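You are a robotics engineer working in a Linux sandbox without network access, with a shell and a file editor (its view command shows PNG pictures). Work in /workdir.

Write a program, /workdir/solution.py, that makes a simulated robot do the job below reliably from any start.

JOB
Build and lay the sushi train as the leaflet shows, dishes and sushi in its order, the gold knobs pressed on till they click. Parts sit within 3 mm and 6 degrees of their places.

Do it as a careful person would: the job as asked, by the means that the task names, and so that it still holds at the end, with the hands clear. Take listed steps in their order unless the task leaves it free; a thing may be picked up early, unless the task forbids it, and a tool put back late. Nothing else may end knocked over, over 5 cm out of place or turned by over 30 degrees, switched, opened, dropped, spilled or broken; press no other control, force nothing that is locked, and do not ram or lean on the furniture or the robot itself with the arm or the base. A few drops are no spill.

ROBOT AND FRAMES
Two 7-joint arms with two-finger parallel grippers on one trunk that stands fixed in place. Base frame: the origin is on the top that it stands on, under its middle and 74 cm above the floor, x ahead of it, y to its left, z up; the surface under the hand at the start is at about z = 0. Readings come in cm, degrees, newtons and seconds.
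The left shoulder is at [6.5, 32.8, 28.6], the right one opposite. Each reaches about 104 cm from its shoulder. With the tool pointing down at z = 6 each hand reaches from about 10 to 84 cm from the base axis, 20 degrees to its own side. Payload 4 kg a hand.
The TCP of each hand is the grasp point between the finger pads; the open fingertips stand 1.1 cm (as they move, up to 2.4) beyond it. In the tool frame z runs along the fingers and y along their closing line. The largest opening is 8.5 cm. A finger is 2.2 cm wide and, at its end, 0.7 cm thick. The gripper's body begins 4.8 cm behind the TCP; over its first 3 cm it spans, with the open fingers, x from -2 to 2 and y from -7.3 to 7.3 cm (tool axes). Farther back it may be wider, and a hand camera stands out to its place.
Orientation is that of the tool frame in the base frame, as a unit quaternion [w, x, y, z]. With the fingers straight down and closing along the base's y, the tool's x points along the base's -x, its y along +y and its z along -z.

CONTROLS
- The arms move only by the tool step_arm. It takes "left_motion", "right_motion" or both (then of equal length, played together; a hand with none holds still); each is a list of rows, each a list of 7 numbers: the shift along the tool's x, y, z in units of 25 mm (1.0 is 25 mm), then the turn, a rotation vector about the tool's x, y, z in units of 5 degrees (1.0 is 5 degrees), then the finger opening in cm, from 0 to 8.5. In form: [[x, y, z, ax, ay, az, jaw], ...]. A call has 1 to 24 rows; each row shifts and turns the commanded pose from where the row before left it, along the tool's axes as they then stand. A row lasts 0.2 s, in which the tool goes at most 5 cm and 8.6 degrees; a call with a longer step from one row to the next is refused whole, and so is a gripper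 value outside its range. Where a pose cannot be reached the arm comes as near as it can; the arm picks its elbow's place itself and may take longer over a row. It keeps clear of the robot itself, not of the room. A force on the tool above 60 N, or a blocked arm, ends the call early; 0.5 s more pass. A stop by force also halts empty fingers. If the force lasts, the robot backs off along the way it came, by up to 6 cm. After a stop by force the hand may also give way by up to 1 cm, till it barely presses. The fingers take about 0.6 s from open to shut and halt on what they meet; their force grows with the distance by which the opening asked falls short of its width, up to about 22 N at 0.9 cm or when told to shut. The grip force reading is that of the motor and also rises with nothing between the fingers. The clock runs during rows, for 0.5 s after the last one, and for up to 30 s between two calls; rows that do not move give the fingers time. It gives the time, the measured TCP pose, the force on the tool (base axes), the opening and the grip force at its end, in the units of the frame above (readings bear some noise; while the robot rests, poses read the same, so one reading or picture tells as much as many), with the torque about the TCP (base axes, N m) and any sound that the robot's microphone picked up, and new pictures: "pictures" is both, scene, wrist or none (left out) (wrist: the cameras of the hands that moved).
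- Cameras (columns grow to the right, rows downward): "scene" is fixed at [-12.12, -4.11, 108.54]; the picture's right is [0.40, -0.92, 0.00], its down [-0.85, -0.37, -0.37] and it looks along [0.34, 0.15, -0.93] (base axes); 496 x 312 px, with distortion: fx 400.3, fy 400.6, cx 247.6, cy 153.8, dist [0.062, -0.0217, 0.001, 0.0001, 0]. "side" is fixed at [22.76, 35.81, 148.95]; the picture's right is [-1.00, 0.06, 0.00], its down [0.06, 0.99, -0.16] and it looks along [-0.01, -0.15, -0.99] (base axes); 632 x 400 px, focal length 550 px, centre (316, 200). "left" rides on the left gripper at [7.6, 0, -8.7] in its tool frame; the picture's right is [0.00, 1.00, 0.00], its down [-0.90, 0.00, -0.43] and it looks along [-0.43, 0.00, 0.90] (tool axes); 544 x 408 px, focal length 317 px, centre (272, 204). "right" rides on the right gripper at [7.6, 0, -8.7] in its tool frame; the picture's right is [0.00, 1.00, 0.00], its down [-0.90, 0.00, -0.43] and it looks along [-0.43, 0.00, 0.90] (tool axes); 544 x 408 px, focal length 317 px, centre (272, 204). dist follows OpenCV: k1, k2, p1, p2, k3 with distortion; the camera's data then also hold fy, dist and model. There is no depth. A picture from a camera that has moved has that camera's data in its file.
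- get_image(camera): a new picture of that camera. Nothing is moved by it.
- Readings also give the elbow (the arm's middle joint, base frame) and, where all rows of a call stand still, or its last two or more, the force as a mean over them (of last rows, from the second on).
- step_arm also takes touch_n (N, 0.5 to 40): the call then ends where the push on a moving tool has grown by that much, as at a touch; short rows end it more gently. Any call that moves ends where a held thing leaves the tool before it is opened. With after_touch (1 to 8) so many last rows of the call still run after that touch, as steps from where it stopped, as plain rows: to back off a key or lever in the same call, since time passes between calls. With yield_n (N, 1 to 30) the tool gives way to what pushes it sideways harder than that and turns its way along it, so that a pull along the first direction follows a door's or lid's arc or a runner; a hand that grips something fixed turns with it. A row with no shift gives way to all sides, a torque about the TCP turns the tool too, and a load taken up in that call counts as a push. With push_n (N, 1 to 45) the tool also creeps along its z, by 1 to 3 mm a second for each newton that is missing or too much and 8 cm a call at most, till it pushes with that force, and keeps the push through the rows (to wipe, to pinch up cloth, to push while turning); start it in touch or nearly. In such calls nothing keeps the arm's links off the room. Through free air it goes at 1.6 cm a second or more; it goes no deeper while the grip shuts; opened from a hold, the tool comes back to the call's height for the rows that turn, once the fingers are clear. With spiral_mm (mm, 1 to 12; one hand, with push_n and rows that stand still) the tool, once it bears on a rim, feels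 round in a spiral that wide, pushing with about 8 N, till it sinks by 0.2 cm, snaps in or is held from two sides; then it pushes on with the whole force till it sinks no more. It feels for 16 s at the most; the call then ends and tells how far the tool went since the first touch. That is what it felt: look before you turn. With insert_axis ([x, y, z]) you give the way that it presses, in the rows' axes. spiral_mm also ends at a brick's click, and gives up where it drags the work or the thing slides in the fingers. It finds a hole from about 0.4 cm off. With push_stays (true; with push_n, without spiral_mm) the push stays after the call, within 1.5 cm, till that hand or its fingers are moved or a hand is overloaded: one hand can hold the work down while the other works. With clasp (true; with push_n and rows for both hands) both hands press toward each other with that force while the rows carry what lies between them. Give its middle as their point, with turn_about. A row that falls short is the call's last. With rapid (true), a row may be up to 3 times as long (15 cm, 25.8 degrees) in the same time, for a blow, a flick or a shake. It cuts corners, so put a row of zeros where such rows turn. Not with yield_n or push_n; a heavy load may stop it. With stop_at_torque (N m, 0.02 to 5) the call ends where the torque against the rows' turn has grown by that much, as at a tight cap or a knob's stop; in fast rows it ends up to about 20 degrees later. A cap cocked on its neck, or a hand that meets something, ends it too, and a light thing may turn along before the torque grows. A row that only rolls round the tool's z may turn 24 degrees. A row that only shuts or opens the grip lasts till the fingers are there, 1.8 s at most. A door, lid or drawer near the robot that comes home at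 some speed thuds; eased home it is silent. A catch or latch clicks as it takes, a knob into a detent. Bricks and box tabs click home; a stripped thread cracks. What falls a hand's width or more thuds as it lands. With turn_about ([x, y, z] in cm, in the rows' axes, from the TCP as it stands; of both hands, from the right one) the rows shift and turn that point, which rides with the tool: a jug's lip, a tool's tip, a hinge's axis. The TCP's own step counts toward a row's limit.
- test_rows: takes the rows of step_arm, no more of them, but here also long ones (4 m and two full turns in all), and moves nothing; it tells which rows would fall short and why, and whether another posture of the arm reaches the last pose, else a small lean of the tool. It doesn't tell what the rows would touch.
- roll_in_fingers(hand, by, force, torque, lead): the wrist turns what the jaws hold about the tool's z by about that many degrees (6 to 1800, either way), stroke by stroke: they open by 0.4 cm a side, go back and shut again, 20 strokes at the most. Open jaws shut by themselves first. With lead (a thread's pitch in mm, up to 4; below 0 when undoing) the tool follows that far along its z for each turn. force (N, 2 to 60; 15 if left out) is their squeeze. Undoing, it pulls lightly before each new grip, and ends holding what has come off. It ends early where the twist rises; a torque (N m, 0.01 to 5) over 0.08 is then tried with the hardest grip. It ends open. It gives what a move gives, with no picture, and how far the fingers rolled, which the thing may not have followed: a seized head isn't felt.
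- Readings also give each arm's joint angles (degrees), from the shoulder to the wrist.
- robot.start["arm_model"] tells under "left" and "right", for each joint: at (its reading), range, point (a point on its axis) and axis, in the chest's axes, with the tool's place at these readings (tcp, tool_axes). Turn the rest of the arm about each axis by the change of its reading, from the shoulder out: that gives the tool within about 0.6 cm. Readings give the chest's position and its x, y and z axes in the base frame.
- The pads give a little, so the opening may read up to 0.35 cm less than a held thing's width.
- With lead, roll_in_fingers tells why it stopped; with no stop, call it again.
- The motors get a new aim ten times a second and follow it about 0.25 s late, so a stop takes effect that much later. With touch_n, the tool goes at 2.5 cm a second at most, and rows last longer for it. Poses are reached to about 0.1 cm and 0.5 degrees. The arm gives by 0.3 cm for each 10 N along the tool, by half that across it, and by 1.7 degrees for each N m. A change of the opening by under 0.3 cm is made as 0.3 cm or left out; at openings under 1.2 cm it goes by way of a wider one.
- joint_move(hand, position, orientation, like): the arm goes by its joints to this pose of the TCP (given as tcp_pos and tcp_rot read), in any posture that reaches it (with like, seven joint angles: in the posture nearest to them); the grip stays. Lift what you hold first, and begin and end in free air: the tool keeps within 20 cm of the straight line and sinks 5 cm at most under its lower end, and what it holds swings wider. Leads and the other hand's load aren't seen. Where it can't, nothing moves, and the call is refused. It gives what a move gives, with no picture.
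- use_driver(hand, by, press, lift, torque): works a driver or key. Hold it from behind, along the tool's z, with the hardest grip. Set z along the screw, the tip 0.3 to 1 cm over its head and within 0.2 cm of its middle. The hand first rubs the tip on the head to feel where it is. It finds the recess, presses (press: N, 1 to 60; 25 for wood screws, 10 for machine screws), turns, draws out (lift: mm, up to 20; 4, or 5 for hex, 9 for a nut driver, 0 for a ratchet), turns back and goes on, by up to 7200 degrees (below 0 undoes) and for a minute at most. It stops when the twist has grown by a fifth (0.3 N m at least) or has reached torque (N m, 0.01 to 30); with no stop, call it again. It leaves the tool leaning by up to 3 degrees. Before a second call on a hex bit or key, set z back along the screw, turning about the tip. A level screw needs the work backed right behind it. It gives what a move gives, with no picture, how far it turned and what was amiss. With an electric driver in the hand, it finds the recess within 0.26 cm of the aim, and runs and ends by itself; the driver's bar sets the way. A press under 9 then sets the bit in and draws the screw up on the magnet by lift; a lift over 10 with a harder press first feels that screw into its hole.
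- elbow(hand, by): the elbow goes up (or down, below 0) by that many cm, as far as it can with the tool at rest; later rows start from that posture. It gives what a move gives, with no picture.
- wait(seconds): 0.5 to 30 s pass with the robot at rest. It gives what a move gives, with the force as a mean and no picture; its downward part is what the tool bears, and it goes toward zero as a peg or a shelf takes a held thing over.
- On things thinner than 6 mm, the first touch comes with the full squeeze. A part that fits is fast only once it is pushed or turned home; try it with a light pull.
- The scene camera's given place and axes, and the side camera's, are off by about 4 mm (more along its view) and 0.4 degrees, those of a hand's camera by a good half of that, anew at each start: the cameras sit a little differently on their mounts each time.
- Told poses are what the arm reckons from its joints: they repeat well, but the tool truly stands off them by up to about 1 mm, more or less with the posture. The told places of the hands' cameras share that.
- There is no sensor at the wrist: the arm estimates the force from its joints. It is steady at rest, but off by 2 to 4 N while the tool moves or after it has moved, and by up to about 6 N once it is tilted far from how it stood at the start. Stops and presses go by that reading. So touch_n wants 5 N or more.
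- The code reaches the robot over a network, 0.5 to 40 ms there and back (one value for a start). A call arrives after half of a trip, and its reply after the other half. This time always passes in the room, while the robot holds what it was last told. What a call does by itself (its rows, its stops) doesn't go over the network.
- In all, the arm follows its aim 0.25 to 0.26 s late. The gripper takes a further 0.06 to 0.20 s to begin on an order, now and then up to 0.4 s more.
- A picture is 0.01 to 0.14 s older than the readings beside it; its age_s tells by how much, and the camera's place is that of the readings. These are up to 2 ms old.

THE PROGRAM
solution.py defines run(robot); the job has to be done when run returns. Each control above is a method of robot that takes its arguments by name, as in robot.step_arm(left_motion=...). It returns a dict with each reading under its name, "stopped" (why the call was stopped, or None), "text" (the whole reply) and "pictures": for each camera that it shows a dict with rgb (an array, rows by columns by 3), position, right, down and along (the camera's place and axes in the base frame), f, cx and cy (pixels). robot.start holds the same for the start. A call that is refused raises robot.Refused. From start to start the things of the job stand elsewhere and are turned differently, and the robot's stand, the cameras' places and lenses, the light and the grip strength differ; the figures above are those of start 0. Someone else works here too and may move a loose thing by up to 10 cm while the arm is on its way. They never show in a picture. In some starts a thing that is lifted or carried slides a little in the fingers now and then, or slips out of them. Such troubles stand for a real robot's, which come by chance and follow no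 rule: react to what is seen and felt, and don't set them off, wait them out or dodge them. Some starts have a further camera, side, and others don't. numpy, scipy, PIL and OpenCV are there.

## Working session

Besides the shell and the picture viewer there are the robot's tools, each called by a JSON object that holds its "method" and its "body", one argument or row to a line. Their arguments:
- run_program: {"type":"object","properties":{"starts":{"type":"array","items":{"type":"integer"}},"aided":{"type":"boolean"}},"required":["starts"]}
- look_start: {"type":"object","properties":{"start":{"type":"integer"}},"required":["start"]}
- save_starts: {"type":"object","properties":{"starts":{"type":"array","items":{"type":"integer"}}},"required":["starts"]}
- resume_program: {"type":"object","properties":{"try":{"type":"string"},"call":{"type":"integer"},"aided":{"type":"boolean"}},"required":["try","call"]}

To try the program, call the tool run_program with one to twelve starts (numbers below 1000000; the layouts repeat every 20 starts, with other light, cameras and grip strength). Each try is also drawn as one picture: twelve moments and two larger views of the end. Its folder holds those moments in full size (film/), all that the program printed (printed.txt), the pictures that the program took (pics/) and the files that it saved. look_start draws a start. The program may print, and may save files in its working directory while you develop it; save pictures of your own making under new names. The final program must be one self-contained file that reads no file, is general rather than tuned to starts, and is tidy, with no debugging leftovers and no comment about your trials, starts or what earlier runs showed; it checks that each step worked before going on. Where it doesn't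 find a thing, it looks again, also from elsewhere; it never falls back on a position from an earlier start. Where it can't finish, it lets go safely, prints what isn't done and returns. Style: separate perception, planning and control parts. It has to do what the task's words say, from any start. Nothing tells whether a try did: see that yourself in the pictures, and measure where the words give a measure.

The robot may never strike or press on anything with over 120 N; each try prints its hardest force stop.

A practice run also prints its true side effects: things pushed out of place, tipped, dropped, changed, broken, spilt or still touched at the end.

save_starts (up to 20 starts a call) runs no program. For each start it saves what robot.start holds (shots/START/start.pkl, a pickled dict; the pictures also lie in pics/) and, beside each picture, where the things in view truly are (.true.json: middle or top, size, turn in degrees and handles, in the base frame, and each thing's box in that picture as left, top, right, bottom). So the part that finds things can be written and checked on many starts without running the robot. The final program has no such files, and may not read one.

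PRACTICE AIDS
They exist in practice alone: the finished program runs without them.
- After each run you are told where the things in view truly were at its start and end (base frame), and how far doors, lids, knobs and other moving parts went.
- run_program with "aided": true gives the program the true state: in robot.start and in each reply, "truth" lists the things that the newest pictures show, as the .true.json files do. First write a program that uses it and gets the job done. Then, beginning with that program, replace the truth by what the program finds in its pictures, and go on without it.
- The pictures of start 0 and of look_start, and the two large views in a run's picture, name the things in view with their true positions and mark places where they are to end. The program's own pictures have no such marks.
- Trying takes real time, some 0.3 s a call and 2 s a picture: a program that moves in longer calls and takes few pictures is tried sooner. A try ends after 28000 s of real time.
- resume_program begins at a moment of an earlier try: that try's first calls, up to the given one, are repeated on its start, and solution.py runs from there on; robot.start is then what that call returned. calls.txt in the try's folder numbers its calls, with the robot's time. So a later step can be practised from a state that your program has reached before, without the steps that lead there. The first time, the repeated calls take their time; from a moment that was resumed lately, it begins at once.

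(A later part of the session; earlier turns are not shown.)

View /workdir/v/m.png

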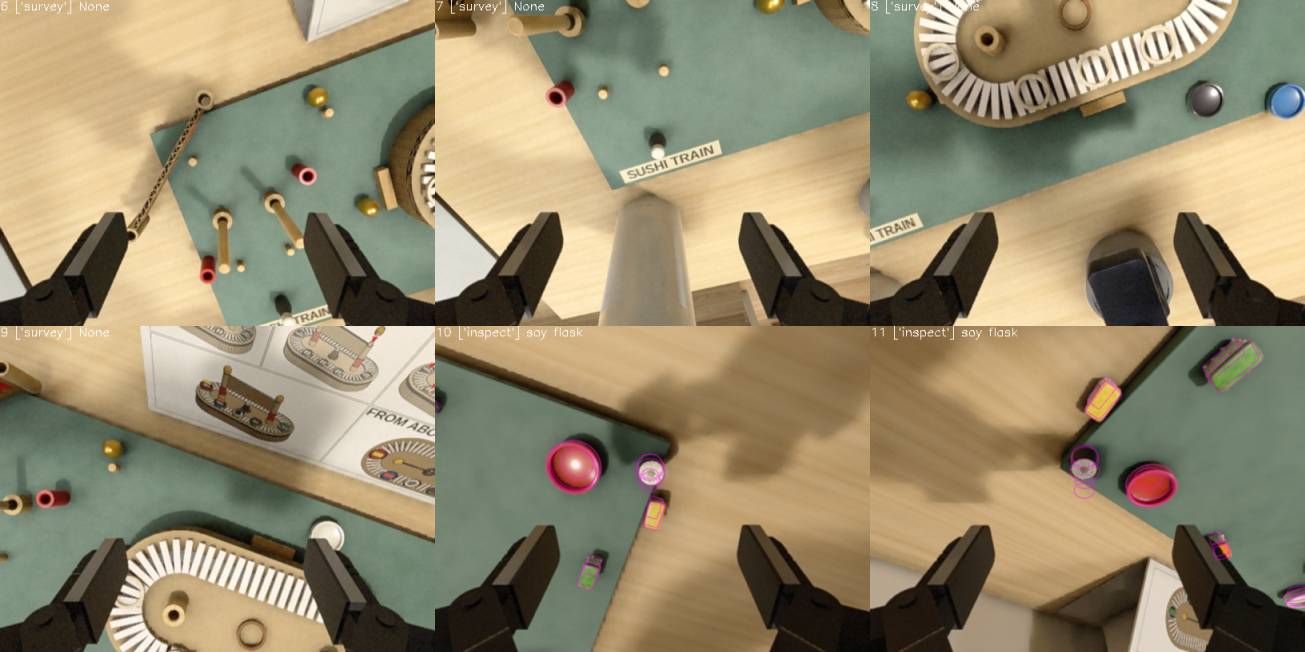

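```bash
cd /workdir && ls && wc -l src/*.py
```

```text
ba.py
belt.pkl
beltE.pkl
build.sh
carry.pkl
col2.pkl
data.py
dev.py
ed.py
events.txt
fake.py
fing.py
gmm.py
gt.py
knobs.pkl
lg.py
log.pkl
mock.py
mont.py
old
pics
runs
shots
solution.py
src
start0
t1.py
t10.py
t11.py
t12.py
t13.py
t14.py
t15.py
t16.py
t17.py
t18.py
t19.py
t2.py
t20.py
t21.py
t22.py
t23.py
t24.py
t25.py
t26.py
t27.py
t28.py
t29.py
t3.py
t30.py
t31.py
t32.py
t33.py
t34.py
t35.py
t36.py
t37.py
t38.py
t39.py
t4.py
t40.py
t41.py
t42.py
t43.py
t5.py
t6.py
t7.py
t8.py
t9.py
v
x
    24 src/00_head.py
   147 src/10_geometry.py
   139 src/20_robot_model.py
    36 src/30_site_model.py
   175 src/35_part_model.py
   259 src/40_views.py
   116 src/45_paints.py
   242 src/50_finding.py
    68 src/52_contours.py
   121 src/55_eyes.py
   390 src/60_planning.py
    97 src/70_control.py
   421 src/75_skills.py
    95 src/80_job.py
  2330 total
```

```bash
cd /workdir && cat src/80_job.py
```

```text
# ======================================================================================
# The job
# ======================================================================================

Step = namedtuple('Step', 'part place travel slack')
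Step.__doc__ = """place: the part's final pose in the base's frame; travel: how far it slides in to get there;
slack: how far off it may be seen to sit."""

MENU = (('red', 'egg'), ('blue', 'carrot'), ('white', 'roll'), ('green', 'beetroot'), ('black', 'cucumber'))
POST_TOP, DISH_FLOOR = DECK_TOP + POST.height, 7.0
ATTEMPTS, ROUNDS = 20, 3


def leaflet_steps():
    """The leaflet's steps in their order; its dishes and sushi run from left to right."""
    def step(name, kind, spot, foot, mouth, slack=1.0):
        return Step(Part(name, kind), shift(*spot, foot + kind.height / 2) @ turn('z', 90), mouth - foot, slack)

    posts = (('left', (0, POST_Y)), ('right', (0, -POST_Y)))
    steps = [step('soy flask', FLASK, (0, 0), DECK_TOP, DECK_TOP + 0.4)]
    steps += [step(f'{side} post', POST, spot, DECK_TOP, SOCKET_TOP) for side, spot in posts]
    steps += [step(f'{side} sleeve', SLEEVE, spot, SOCKET_TOP, POST_TOP) for side, spot in posts]
    steps += [step('sign', SIGN, (0, 0), SOCKET_TOP + SLEEVE.height, POST_TOP)]
    steps += [step(f'{side} knob', KNOB, spot, POST_TOP - 1.2, POST_TOP) for side, spot in posts]
    for (paint, _), seat in zip(MENU, SEATS):
        steps.append(step(f'{paint} dish', dish_kind(paint), seat, BELT_TOP, SEAT_TOP, 0.27))
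    for (_, sushi), seat in zip(MENU, SEATS):
        kind = ROLL if sushi == 'roll' else nigiri_kind(sushi)
        steps.append(step(f'{sushi} sushi', kind, seat, DISH_FLOOR, DISH_FLOOR, 0.21))
    return steps


def advance(worker, step):
    """Do the next thing that brings a part nearer to its place."""
    part = step.part
    if not part.inspected:
        worker.inspect(part)
    elif tilt_of(part.pose) > 1:
        worker.set_upright(part)
    else:
        try:
            worker.fit(step)
        except NoWay:
            if worker.grasp:
                raise
            worker.set_upright(part)
            return
        if part.kind is KNOB:
            worker.press_home(part)
        worker.check_place(step)


def carry_out(worker, step):
    """Work at a step until it is seen to be done, or the attempts are used up."""
    part, near = step.part, None
    for _ in range(ATTEMPTS):
        if part.done:
            return
        try:
            worker.put_aside()
            if worker.eyes.missing():
                worker.search(near)
            if part.pose is None:
                raise Setback(f'the {part.name} is not found')
            near = origin(part.pose)
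            advance(worker, step)
        except Setback as setback:
            print(f'{part.name}: {setback}')
            part.inspected &= not isinstance(setback, NoWay)
            if part.pose is None:
                near = origin(worker.arms.tool(worker.last_hand))
    if not part.done:
        raise Setback(f'the {part.name} could not be put in its place')


def run(robot):
    scene, steps = Scene(), leaflet_steps()
    scene.parts = [step.part for step in steps]
    worker = Worker(robot, scene)
    try:
        worker.get_to_know_site()
        for _ in range(ROUNDS):
            for step in steps:
                carry_out(worker, step)
            worker.review(steps)
            if all(part.done for part in scene.parts):
                break
    except Exception as trouble:
        print(f'giving up: {trouble!r}')
    if scene.board is not None:
        worker.withdraw()
    undone = [part.name for part in scene.parts if not part.done]
    for doubt in worker.doubts:
        print(doubt)
    print('not done: ' + ', '.join(undone) if undone else 'the sushi train is built and laid')
```

```bash
cd /workdir && cat src/50_finding.py src/55_eyes.py
```

```text
# ======================================================================================
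# Perception: finding the parts
# ======================================================================================

Match = namedtuple('Match', 'pose quality merit area')
Match.__doc__ = """quality: near 1 where all that is seen of a part looks like it, below 0 where it is not there;
merit: the evidence summed over its pixels, less a share for an unlikely pose; area: the number of those pixels."""

FOUND = 0.2
RANDOM = np.random.default_rng(0)
FLAT, LEANING = np.array([1, 1, 0, 0, 0, 1.0]), np.array([1, 1, 0, 1, 1, 1.0])


def merit(match):
    return match.merit


class Judge:
    """Scores poses of one part, near a given place, against what some sights show."""

    def __init__(self, part, sights, scene, centre, slack=2.0):
        self.part, self.scene, self.windows = part, scene, []
        space = solid_corners(box(shift(*centre), *[part.radius + slack] * 2, min(part.radius, 5.5) + 1))
        for sight in sights:
            window = sight.view.window(space)
            if window and sight.view.depth_of(centre) < 45:
                maps, depths = sight.evidence(part.surfaces, scene.others(part), window)
                maps = np.pad([cv2.GaussianBlur(values, (0, 0), 1.0) for values in maps], ((0, 0), (1, 1), (1, 1)))
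                corner = np.array([window[1].start, window[0].start])
                self.windows.append((sight.view, corner - 1, maps, np.pad(depths + 0.15, 1)))

    def scores(self, poses, skin):
        scores, areas = np.zeros((2, len(poses)))
        for view, corner, maps, depths in self.windows:
            to_camera = inverse(view.camera) @ poses
            facing = np.float32(origin(inverse(to_camera))) @ skin.facets.T - (skin.facets * skin.points).sum(1)
            front = facing.max(0) > 0
            to_camera = np.float32(to_camera[:, :3])
            x, y, z = np.moveaxis(to_camera[..., :3] @ skin.points[front].T + to_camera[..., 3:], 1, 0)
            scale = np.float32(view.focal) / np.maximum(z, 1)
            columns, rows = (np.clip(across * scale + np.float32(middle), 0, size - 1).astype(np.int32)
                             for across, middle, size in zip((x, y), view.centre - corner, depths.shape[::-1]))
            cells = rows * depths.shape[1] + columns
            pixels = np.maximum(facing[:, front], 0) * scale ** 3 * (z < depths.take(cells))
            scores += (pixels * maps.take(cells + skin.surfaces[front] * depths.size)).sum(1) / view.focal
            areas += pixels.sum(1) / view.focal
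        points = apply(poses, self.part.hull[::2])
        sunken = (self.scene.level(points, 0.25 if skin is self.part.fine else 0.55) > points[..., 2] + 0.3).mean(1)
        return scores / SURE - 2 * sunken * areas, areas

    def match(self, pose):
        (score,), (area,) = self.scores(pose[None], self.part.fine)
        tilt, steepest = tilt_of(pose), 85 if self.part.kind.name == 'dish' else 110
        oddness = 0.03 * (tilt > 1) + 0.05 * (tilt > steepest)
        if not self.rests_flat(pose):
            oddness += 0.15 if self.slant(pose) < min(17, 33 / self.part.radius) else 0.03
        elif self.scene.level(origin(pose), -0.3) < apply(pose, self.part.hull)[:, 2].min() - 1:
            oddness += 0.15
        return Match(pose, score / (area + 120), score - oddness * area, area)

    def slant(self, pose):
        """By how much the pose(s) differ from a way to rest on something level."""
        rests = spin(self.part.kind.rests)
        if self.part.kind.period:
            return np.degrees(np.arccos(np.minimum(np.abs(pose[..., 2, :3] @ rests[:, 2, :3].T).max(-1), 1)))
        return np.abs(tilt_of(pose)[..., None] - tilt_of(rests)).min(-1)

    def rests_flat(self, pose):
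        return self.slant(pose) < 0.01

    def settled(self, poses):
        """The poses let down onto what lies beneath them."""
        points = apply(poses, self.part.hull)
        return raised(poses, (self.scene.level(points, 0.1) - points[..., 2]).max(-1))

    def refine(self, pose, spread, skin, rounds=7, settle=False, axes=shift(), stiffness=0.0):
        """The best match near a pose, by the cross-entropy method.

        spread: how far to search in shifts along, and turns about, the axes; stiffness: the share of the
        best possible score that a change by the whole spread costs.
        """
        spread, axes = np.array(spread, float), moved_to(axes, 0)

        def posed(changes):
            changes = changes * spread
            turned = axes @ spin(changes[:, 3:]) @ axes.T @ moved_to(pose, 0)
            poses = moved_to(turned, origin(pose) + apply(axes, changes[:, :3]))
            return self.settled(poses) if settle else poses

        mean, covariance = np.zeros(6), np.eye(6)
        for _ in range(rounds):
            noise = RANDOM.normal(size=(12 + 4 * np.count_nonzero(spread), 6)) @ np.linalg.cholesky(covariance).T
            changes = (mean + np.vstack([noise, -noise])) * (spread != 0)
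            scores, areas = self.scores(posed(changes), skin)
            costs = stiffness * areas.max() * (changes ** 2).sum(1) - scores
            best = changes[np.argsort(costs)[:len(changes) // 5]]
            covariance = 0.3 * covariance + 0.7 * (best - mean).T @ (best - mean) / len(best) + 1e-6 * np.eye(6)
            mean = best.mean(0)
        return self.match(posed(mean[None])[0])

    def spread(self, reach, angle):
        return np.array([reach] * 3 + [angle * min(1, 3 / self.part.radius)] * 3)

    def grown_from(self, poses, tries=2):
        """The matches that grow from the best of these resting poses; beside an edge the part may also lean."""
        scores = self.scores(poses, self.part.rough)[0]
        starts = [np.where(group, scores, -np.inf).argmax() for group in (tilt_of(poses) < 1, self.rests_flat(poses))]
        for _ in range(tries):
            starts.append(scores.argmax())
            differences = np.abs(poses - poses[starts[-1]])
            scores[(differences[:, :3, 2].max(1) < 0.7) & (differences[:, :3, 3].max(1) < 1.2)] = -np.inf
        matches = [self.refine(poses[k], self.spread(0.4, 15) * FLAT, self.part.rough, 5) for k in set(starts)]
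        match = max(matches, key=merit)
        if self.scene.near_step(self.part, match.pose) and match.quality > -0.3:
            matches.append(self.leaning(match.pose))
        return matches

    def leaning(self, pose):
        """The best match near a pose if the part may be tilted; a dish can come to rest at any tilt."""
        turns = moved_to(pose, 0)[None]
        if self.part.kind.name == 'dish':
            tilt, heading = np.array(list(product(range(0, 81, 16), range(0, 360, 30)))).T
            turns = turn('z', heading) @ turn('y', tilt)
        elif self.part.radius > 3:
            slopes = np.outer((-7, 0, 7), np.cross(EZ, pose[:3, 0 if self.part.kind is SIGN else 2]))
            turns = spin(slopes) @ turns
        places = origin(pose) + np.vstack([np.zeros(3), circle(0.6, 0, 6)])
        poses = self.settled(np.concatenate([moved_to(turns, place) for place in places]))
        scores, matches = self.scores(poses, self.part.rough)[0], []
        for _ in range(3):
            start = poses[scores.argmax()]
            matches.append(self.refine(start, self.spread(0.3, 12) * LEANING, self.part.rough, settle=True))
            scores -= 1e6 * (poses[:, :3, 2] @ start[:3, 2] > 0.85) * np.exp(-distance(poses, start) / 4)
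        return max(matches, key=merit)

    def polished(self, pose):
        """The exact match near a pose that is about right."""
        if self.rests_flat(pose):
            return self.refine(pose, self.spread(0.12, 5) * FLAT, self.part.fine, 6)
        return self.refine(pose, self.spread(0.1, 4), self.part.fine, 8, stiffness=0.002)

    def tracked(self, pose):
        """The exact match of a part whose tilt is known."""
        free = [1, 1, not self.rests_flat(pose), 0, 0, self.part.kind.period > 0 or tilt_of(pose) > 1]
        return self.refine(pose, self.spread(0.14, 4) * free, self.part.fine, 7, stiffness=0.001)


def levelled(kind, pose):
    """The same pose of a part, but with a round one turned about its axis so that its y is level."""
    if kind.period:
        return pose
    tilt = tilt_of(pose)
    axis = -pose[:3, 2] if kind.flips and tilt > 135 else pose[:3, 2]
    heading = heading_of(axis) if tilt % 180 > 1e-3 else 0.0
    return moved_to(turn('z', heading) @ turn('y', np.degrees(np.arccos(np.clip(axis[2], -1, 1)))), origin(pose))


def resting_poses(part, scene, view, pixel, mark):
    """The ways in which a part may rest, so that a point of it shows at a pixel; a long one may slope over an edge."""
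    headings = np.arange(0, 360, 20 if part.radius < 3 else 4)
    found = []
    for rest, slope in product(part.kind.rests, (0,) if part.radius < 3 else (0, -8, 8)):
        turns = turn('z', headings if part.kind.period or np.linalg.norm(rest) % 180 else headings[:1])
        turns = turns @ turn('y', slope) @ spin(rest)
        offsets, drop = apply(turns, mark), apply(turns[0], part.hull)[:, 2].min()
        for level in (0.0, BOARD_TOP, DECK_TOP, BELT_TOP):
            poses = moved_to(turns, view.on_level(pixel, level - drop + offsets[:, 2]) - offsets)
            if slope:
                low, high = scene.level(apply(poses, np.outer((1, -1), spin(rest)[0, :3]) * slope * part.radius / 9)).T
                found.append(poses[(low == level) & (high > level)])
            else:
                borne = (scene.level(origin(poses)[:, None] + circle(0.7, 0, 8)) == level).any(1)
                found.append(poses[borne & (scene.level(origin(poses), 0.6) <= level)])
    return np.concatenate(found)


def sightings(part, sights, scene, count=5):
    """Sets of resting poses, one for each spot of the sights where one of the part's marks may be seen."""
    found = []
    for mark, paint, size in part.kind.marks:
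        spots, kept = [], []
        for sight in sights:
            (values,), _ = sight.evidence([paint], scene.others(part))
            width = int(size * sight.view.focal / (sight.view.camera[2, 3] - 2)) | 1
            values = cv2.GaussianBlur(cv2.blur(values, (width, width)), (0, 0), 1 + width / 6)
            rows, columns = np.nonzero((values == cv2.dilate(values, np.ones((width + 8,) * 2))) & (values > 0.1 * SURE))
            spots += [(value, sight.view, pixel) for pixel, value in zip(np.c_[columns, rows] + 0.5, values[rows, columns])]
        for _, view, pixel in sorted(spots, key=lambda spot: -spot[0]):
            place = view.on_level(pixel, 2.5)
            if (len(kept) < count and (np.abs(apply(inverse(scene.board), place)[:2]) < SEARCH_HALF).all()
                    and all(np.linalg.norm(place - earlier) > 1.5 for earlier in kept)):
                kept.append(place)
                found.append(resting_poses(part, scene, view, pixel, mark))
    return [poses for poses in found if len(poses)]


def overlap(part, pose, other, other_pose):
    return clearance(placed(pose, part.kind.solids), apply(other_pose, other.rough.points), 0.0, 2.0) < 1.0


def find_part(part, sights, scene):
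    """The best match for a part anywhere in the sights, or None; posts are looked for in their holders first."""
    for x, y in HOLDERS if part.kind is POST else ():
        pose = scene.board @ shift(x, y, BOARD_TOP + POST.height / 2)
        if all(distance(pose, other.pose) > 1 for other in scene.others(part)):
            match = Judge(part, sights, scene, origin(pose)).refine(pose, FLAT * 0.15, part.rough, 4)
            if match.quality > FOUND:
                return match
    matches = []
    for poses in sightings(part, sights, scene):
        places = origin(poses)
        centre = (places.min(0) + places.max(0)) / 2
        judge = Judge(part, sights, scene, centre, 1.5 + np.abs(places - centre).max())
        matches.append(max(judge.grown_from(poses), key=merit))
    rivals = [[other for other in matches if overlap(part, match.pose, part, other.pose)] for match in matches]
    return max((max(group, key=merit) for group in rivals), key=lambda match: match.quality, default=None)


def find_parts(parts, sights, scene, least=FOUND):
    """Give poses to the parts that the sights show; of rivals for a spot, the one that explains most wins."""
    matches = {part: find_part(part, sights, scene) for part in parts}
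    while True:
        seen = [part for part, match in matches.items() if match and match.quality > least]
        if not seen:
            return
        clearest = max(seen, key=lambda part: matches[part].quality)
        chosen = max((part for part in seen if overlap(clearest, matches[clearest].pose, part, matches[part].pose)),
                     key=lambda part: matches[part].merit)
        chosen.pose, chosen.inspected = levelled(chosen.kind, matches.pop(chosen).pose), False
        for part, match in matches.items():
            if match and overlap(chosen, chosen.pose, part, match.pose):
                matches[part] = find_part(part, sights, scene)


def inspect_part(part, sights, scene):
    """The exact match of a part at about the place where it is believed to be, however it may lie there."""
    judge, view = Judge(part, sights, scene, origin(part.pose), 3.0), sights[-1].view
    groups = [resting_poses(part, scene, view, view.project(origin(part.pose)), np.zeros(3))]
    groups += sightings(part, sights, scene, 3) if part.radius > 3 else []
    groups = [poses[distance(poses, part.pose) < 3] for poses in groups]
    matches = sorted((match for poses in groups if len(poses) for match in judge.grown_from(poses, 3)), key=merit)
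    return max(map(judge.polished, [part.pose] + [match.pose for match in matches[-4:]]), key=merit)
# ======================================================================================
# Perception: keeping the scene up to date
# ======================================================================================

Shot = namedtuple('Shot', 'hand picture tool solids')
Shot.__doc__ = """A picture of a hand's camera, with the tool's pose and the pieces of the robot that it may show."""

CLEAR, GONE = 0.38, -0.45


class Eyes:
    """Turns pictures into knowledge of the scene. It keeps the sights taken since anything last moved."""

    def __init__(self, arms, scene):
        self.arms, self.scene = arms, scene
        self.mounts, self.gains, self.sights = {}, {}, []

    def overview(self):
        """Find the board roughly with whichever of the fixed cameras shows it."""
        solids = TRUNK + MOUNTS + [solid for hand in HANDS for solid in arm_solids(hand, self.arms.joints(hand))]
        for name in ('scene', 'side'):
            picture = self.arms.reply['pictures'].get(name)
            board = None if picture is None else find_board(View(picture, told_camera(picture), solids))
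            if board is not None:
                self.scene.board = self.scene.base = board
                self.scene.leaflet = board @ shift(BOARD_HALF[0] + 1.5)
                return True
        return False

    def shot(self, hand):
        picture = self.arms.reply['pictures'][hand]
        tool = moved_to(told_camera(picture) @ inverse(CAMERA_MOUNT), origin(self.arms.tool(hand)))
        solids = (placed(tool, finger_solids(self.arms.width(hand))) + TRUNK + MOUNTS
                  + arm_solids(hand, self.arms.joints(hand))[:1]
                  + arm_solids(other(hand), self.arms.joints(other(hand))))
        return Shot(hand, picture, tool, solids)

    def view(self, shot):
        return View(shot.picture, shot.tool @ self.mounts[shot.hand], shot.solids)

    def learn_site(self, shots):
        """Calibrate both cameras and find board, leaflet, base and parts, from shots taken with open jaws."""
        scene = self.scene
        for hand in HANDS:
            pictures = [shot.picture for shot in shots if shot.hand == hand]
            self.mounts[hand] = calibrate_camera(pictures, self.arms.width(hand))
        views = [self.view(shot) for shot in shots]
        scene.board = scene.base = fit_board(views, scene.board)
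        scene.leaflet = find_leaflet(views, scene.board)
        bases = [base for base in (fit_base(view, scene.base) for view in views) if base is not None]
        if not bases:
            raise Setback('the belt base is not seen')
        scene.base = min(bases, key=lambda base: distance(base, np.mean(bases, 0)))
        for hand in HANDS:
            self.gains[hand] = white_balance([v for v, shot in zip(views, shots) if shot.hand == hand], scene.board)
        self.sights = [Sight(view, self.gains[shot.hand], scene) for view, shot in zip(views, shots)]
        self.find(FOUND)

    def note(self, shot, held=()):
        """Take in a new shot; loose parts that it does not show where they were are looked for afresh.

        held: the solids of a part in the hand.
        """
        view = self.view(shot._replace(solids=shot.solids + list(held)))
        sight = Sight(view, self.gains[shot.hand], self.scene)
        self.sights = self.sights[-12:] + [sight]
        for part in self.scene.others():
            if not part.done and view.shows(origin(part.pose)) and self.is_gone(part, sight):
                part.pose, self.sights = None, [sight]
        return sight

    def is_gone(self, part, sight):
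        judge = Judge(part, [sight], self.scene, origin(part.pose))
        match = judge.match(part.pose)
        return match.area > 300 and match.quality < GONE and judge.tracked(part.pose).quality < GONE

    def forget(self):
        """Drop the sights, as something has been moved."""
        self.sights = []

    def missing(self):
        return [part for part in self.scene.parts if part.pose is None]

    def find(self, least):
        find_parts(self.missing(), self.sights, self.scene, least)

    def inspect(self, part, sights):
        """Work out how a part lies, from close sights of it."""
        match = inspect_part(part, sights, self.scene)
        part.pose = levelled(part.kind, match.pose)
        if match.quality < FOUND / 2:
            part.pose, self.sights = None, self.sights[-1:]
            raise Setback(f'the {part.name} is not where it was seen')

    def track(self, part, pose, sights):
        """The exact pose of a part that lies about as given, or None if it is not there."""
        if tilt_of(pose) < 1 and self.scene.level(origin(pose)) > BOARD_TOP:
            return self.seen_at(part, pose, sights[-1])
        match = Judge(part, sights, self.scene, origin(pose)).tracked(pose)
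        return match.pose if match.quality > FOUND / 2 else None

    def fit_base(self, sight):
        """Bring the base's pose into line with what a hand sees from where it is."""
        solids = [solid for part in self.scene.others() for solid in part.solids()]
        base = fit_base(sight.view, self.scene.base, solids)
        if base is not None:
            self.scene.base = base

    def has_slid(self, grasp, gripped, shot):
        """Whether a part lies otherwise in the fingers than in the shot taken when it was gripped."""
        before, after = self.view(gripped), self.view(shot)
        corners = cv2.convexHull(np.int32(before.project(apply(gripped.tool @ grasp.hold, grasp.part.hull))))
        covered = cv2.fillConvexPoly(np.zeros(before.image.shape[:2], np.uint8), corners, 1)
        in_front = after.depths(self.scene.things()) < after.depth_of(origin(shot.tool @ grasp.hold))
        return has_moved(before, after, grown(covered, 2) & ~before.hidden() & ~grown(in_front, 3))

    def seen_at(self, part, pose, sight):
        """The exact pose of a part that stands about as given, by its contour; None if the sight does not show it."""
        tracing = trace(part, pose, sight.view, self.scene)
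        quality = Judge(part, [sight], self.scene, origin(pose)).match(tracing.pose).quality
        return tracing.pose if tracing.fit + 0.25 * quality > 0.19 else None
```

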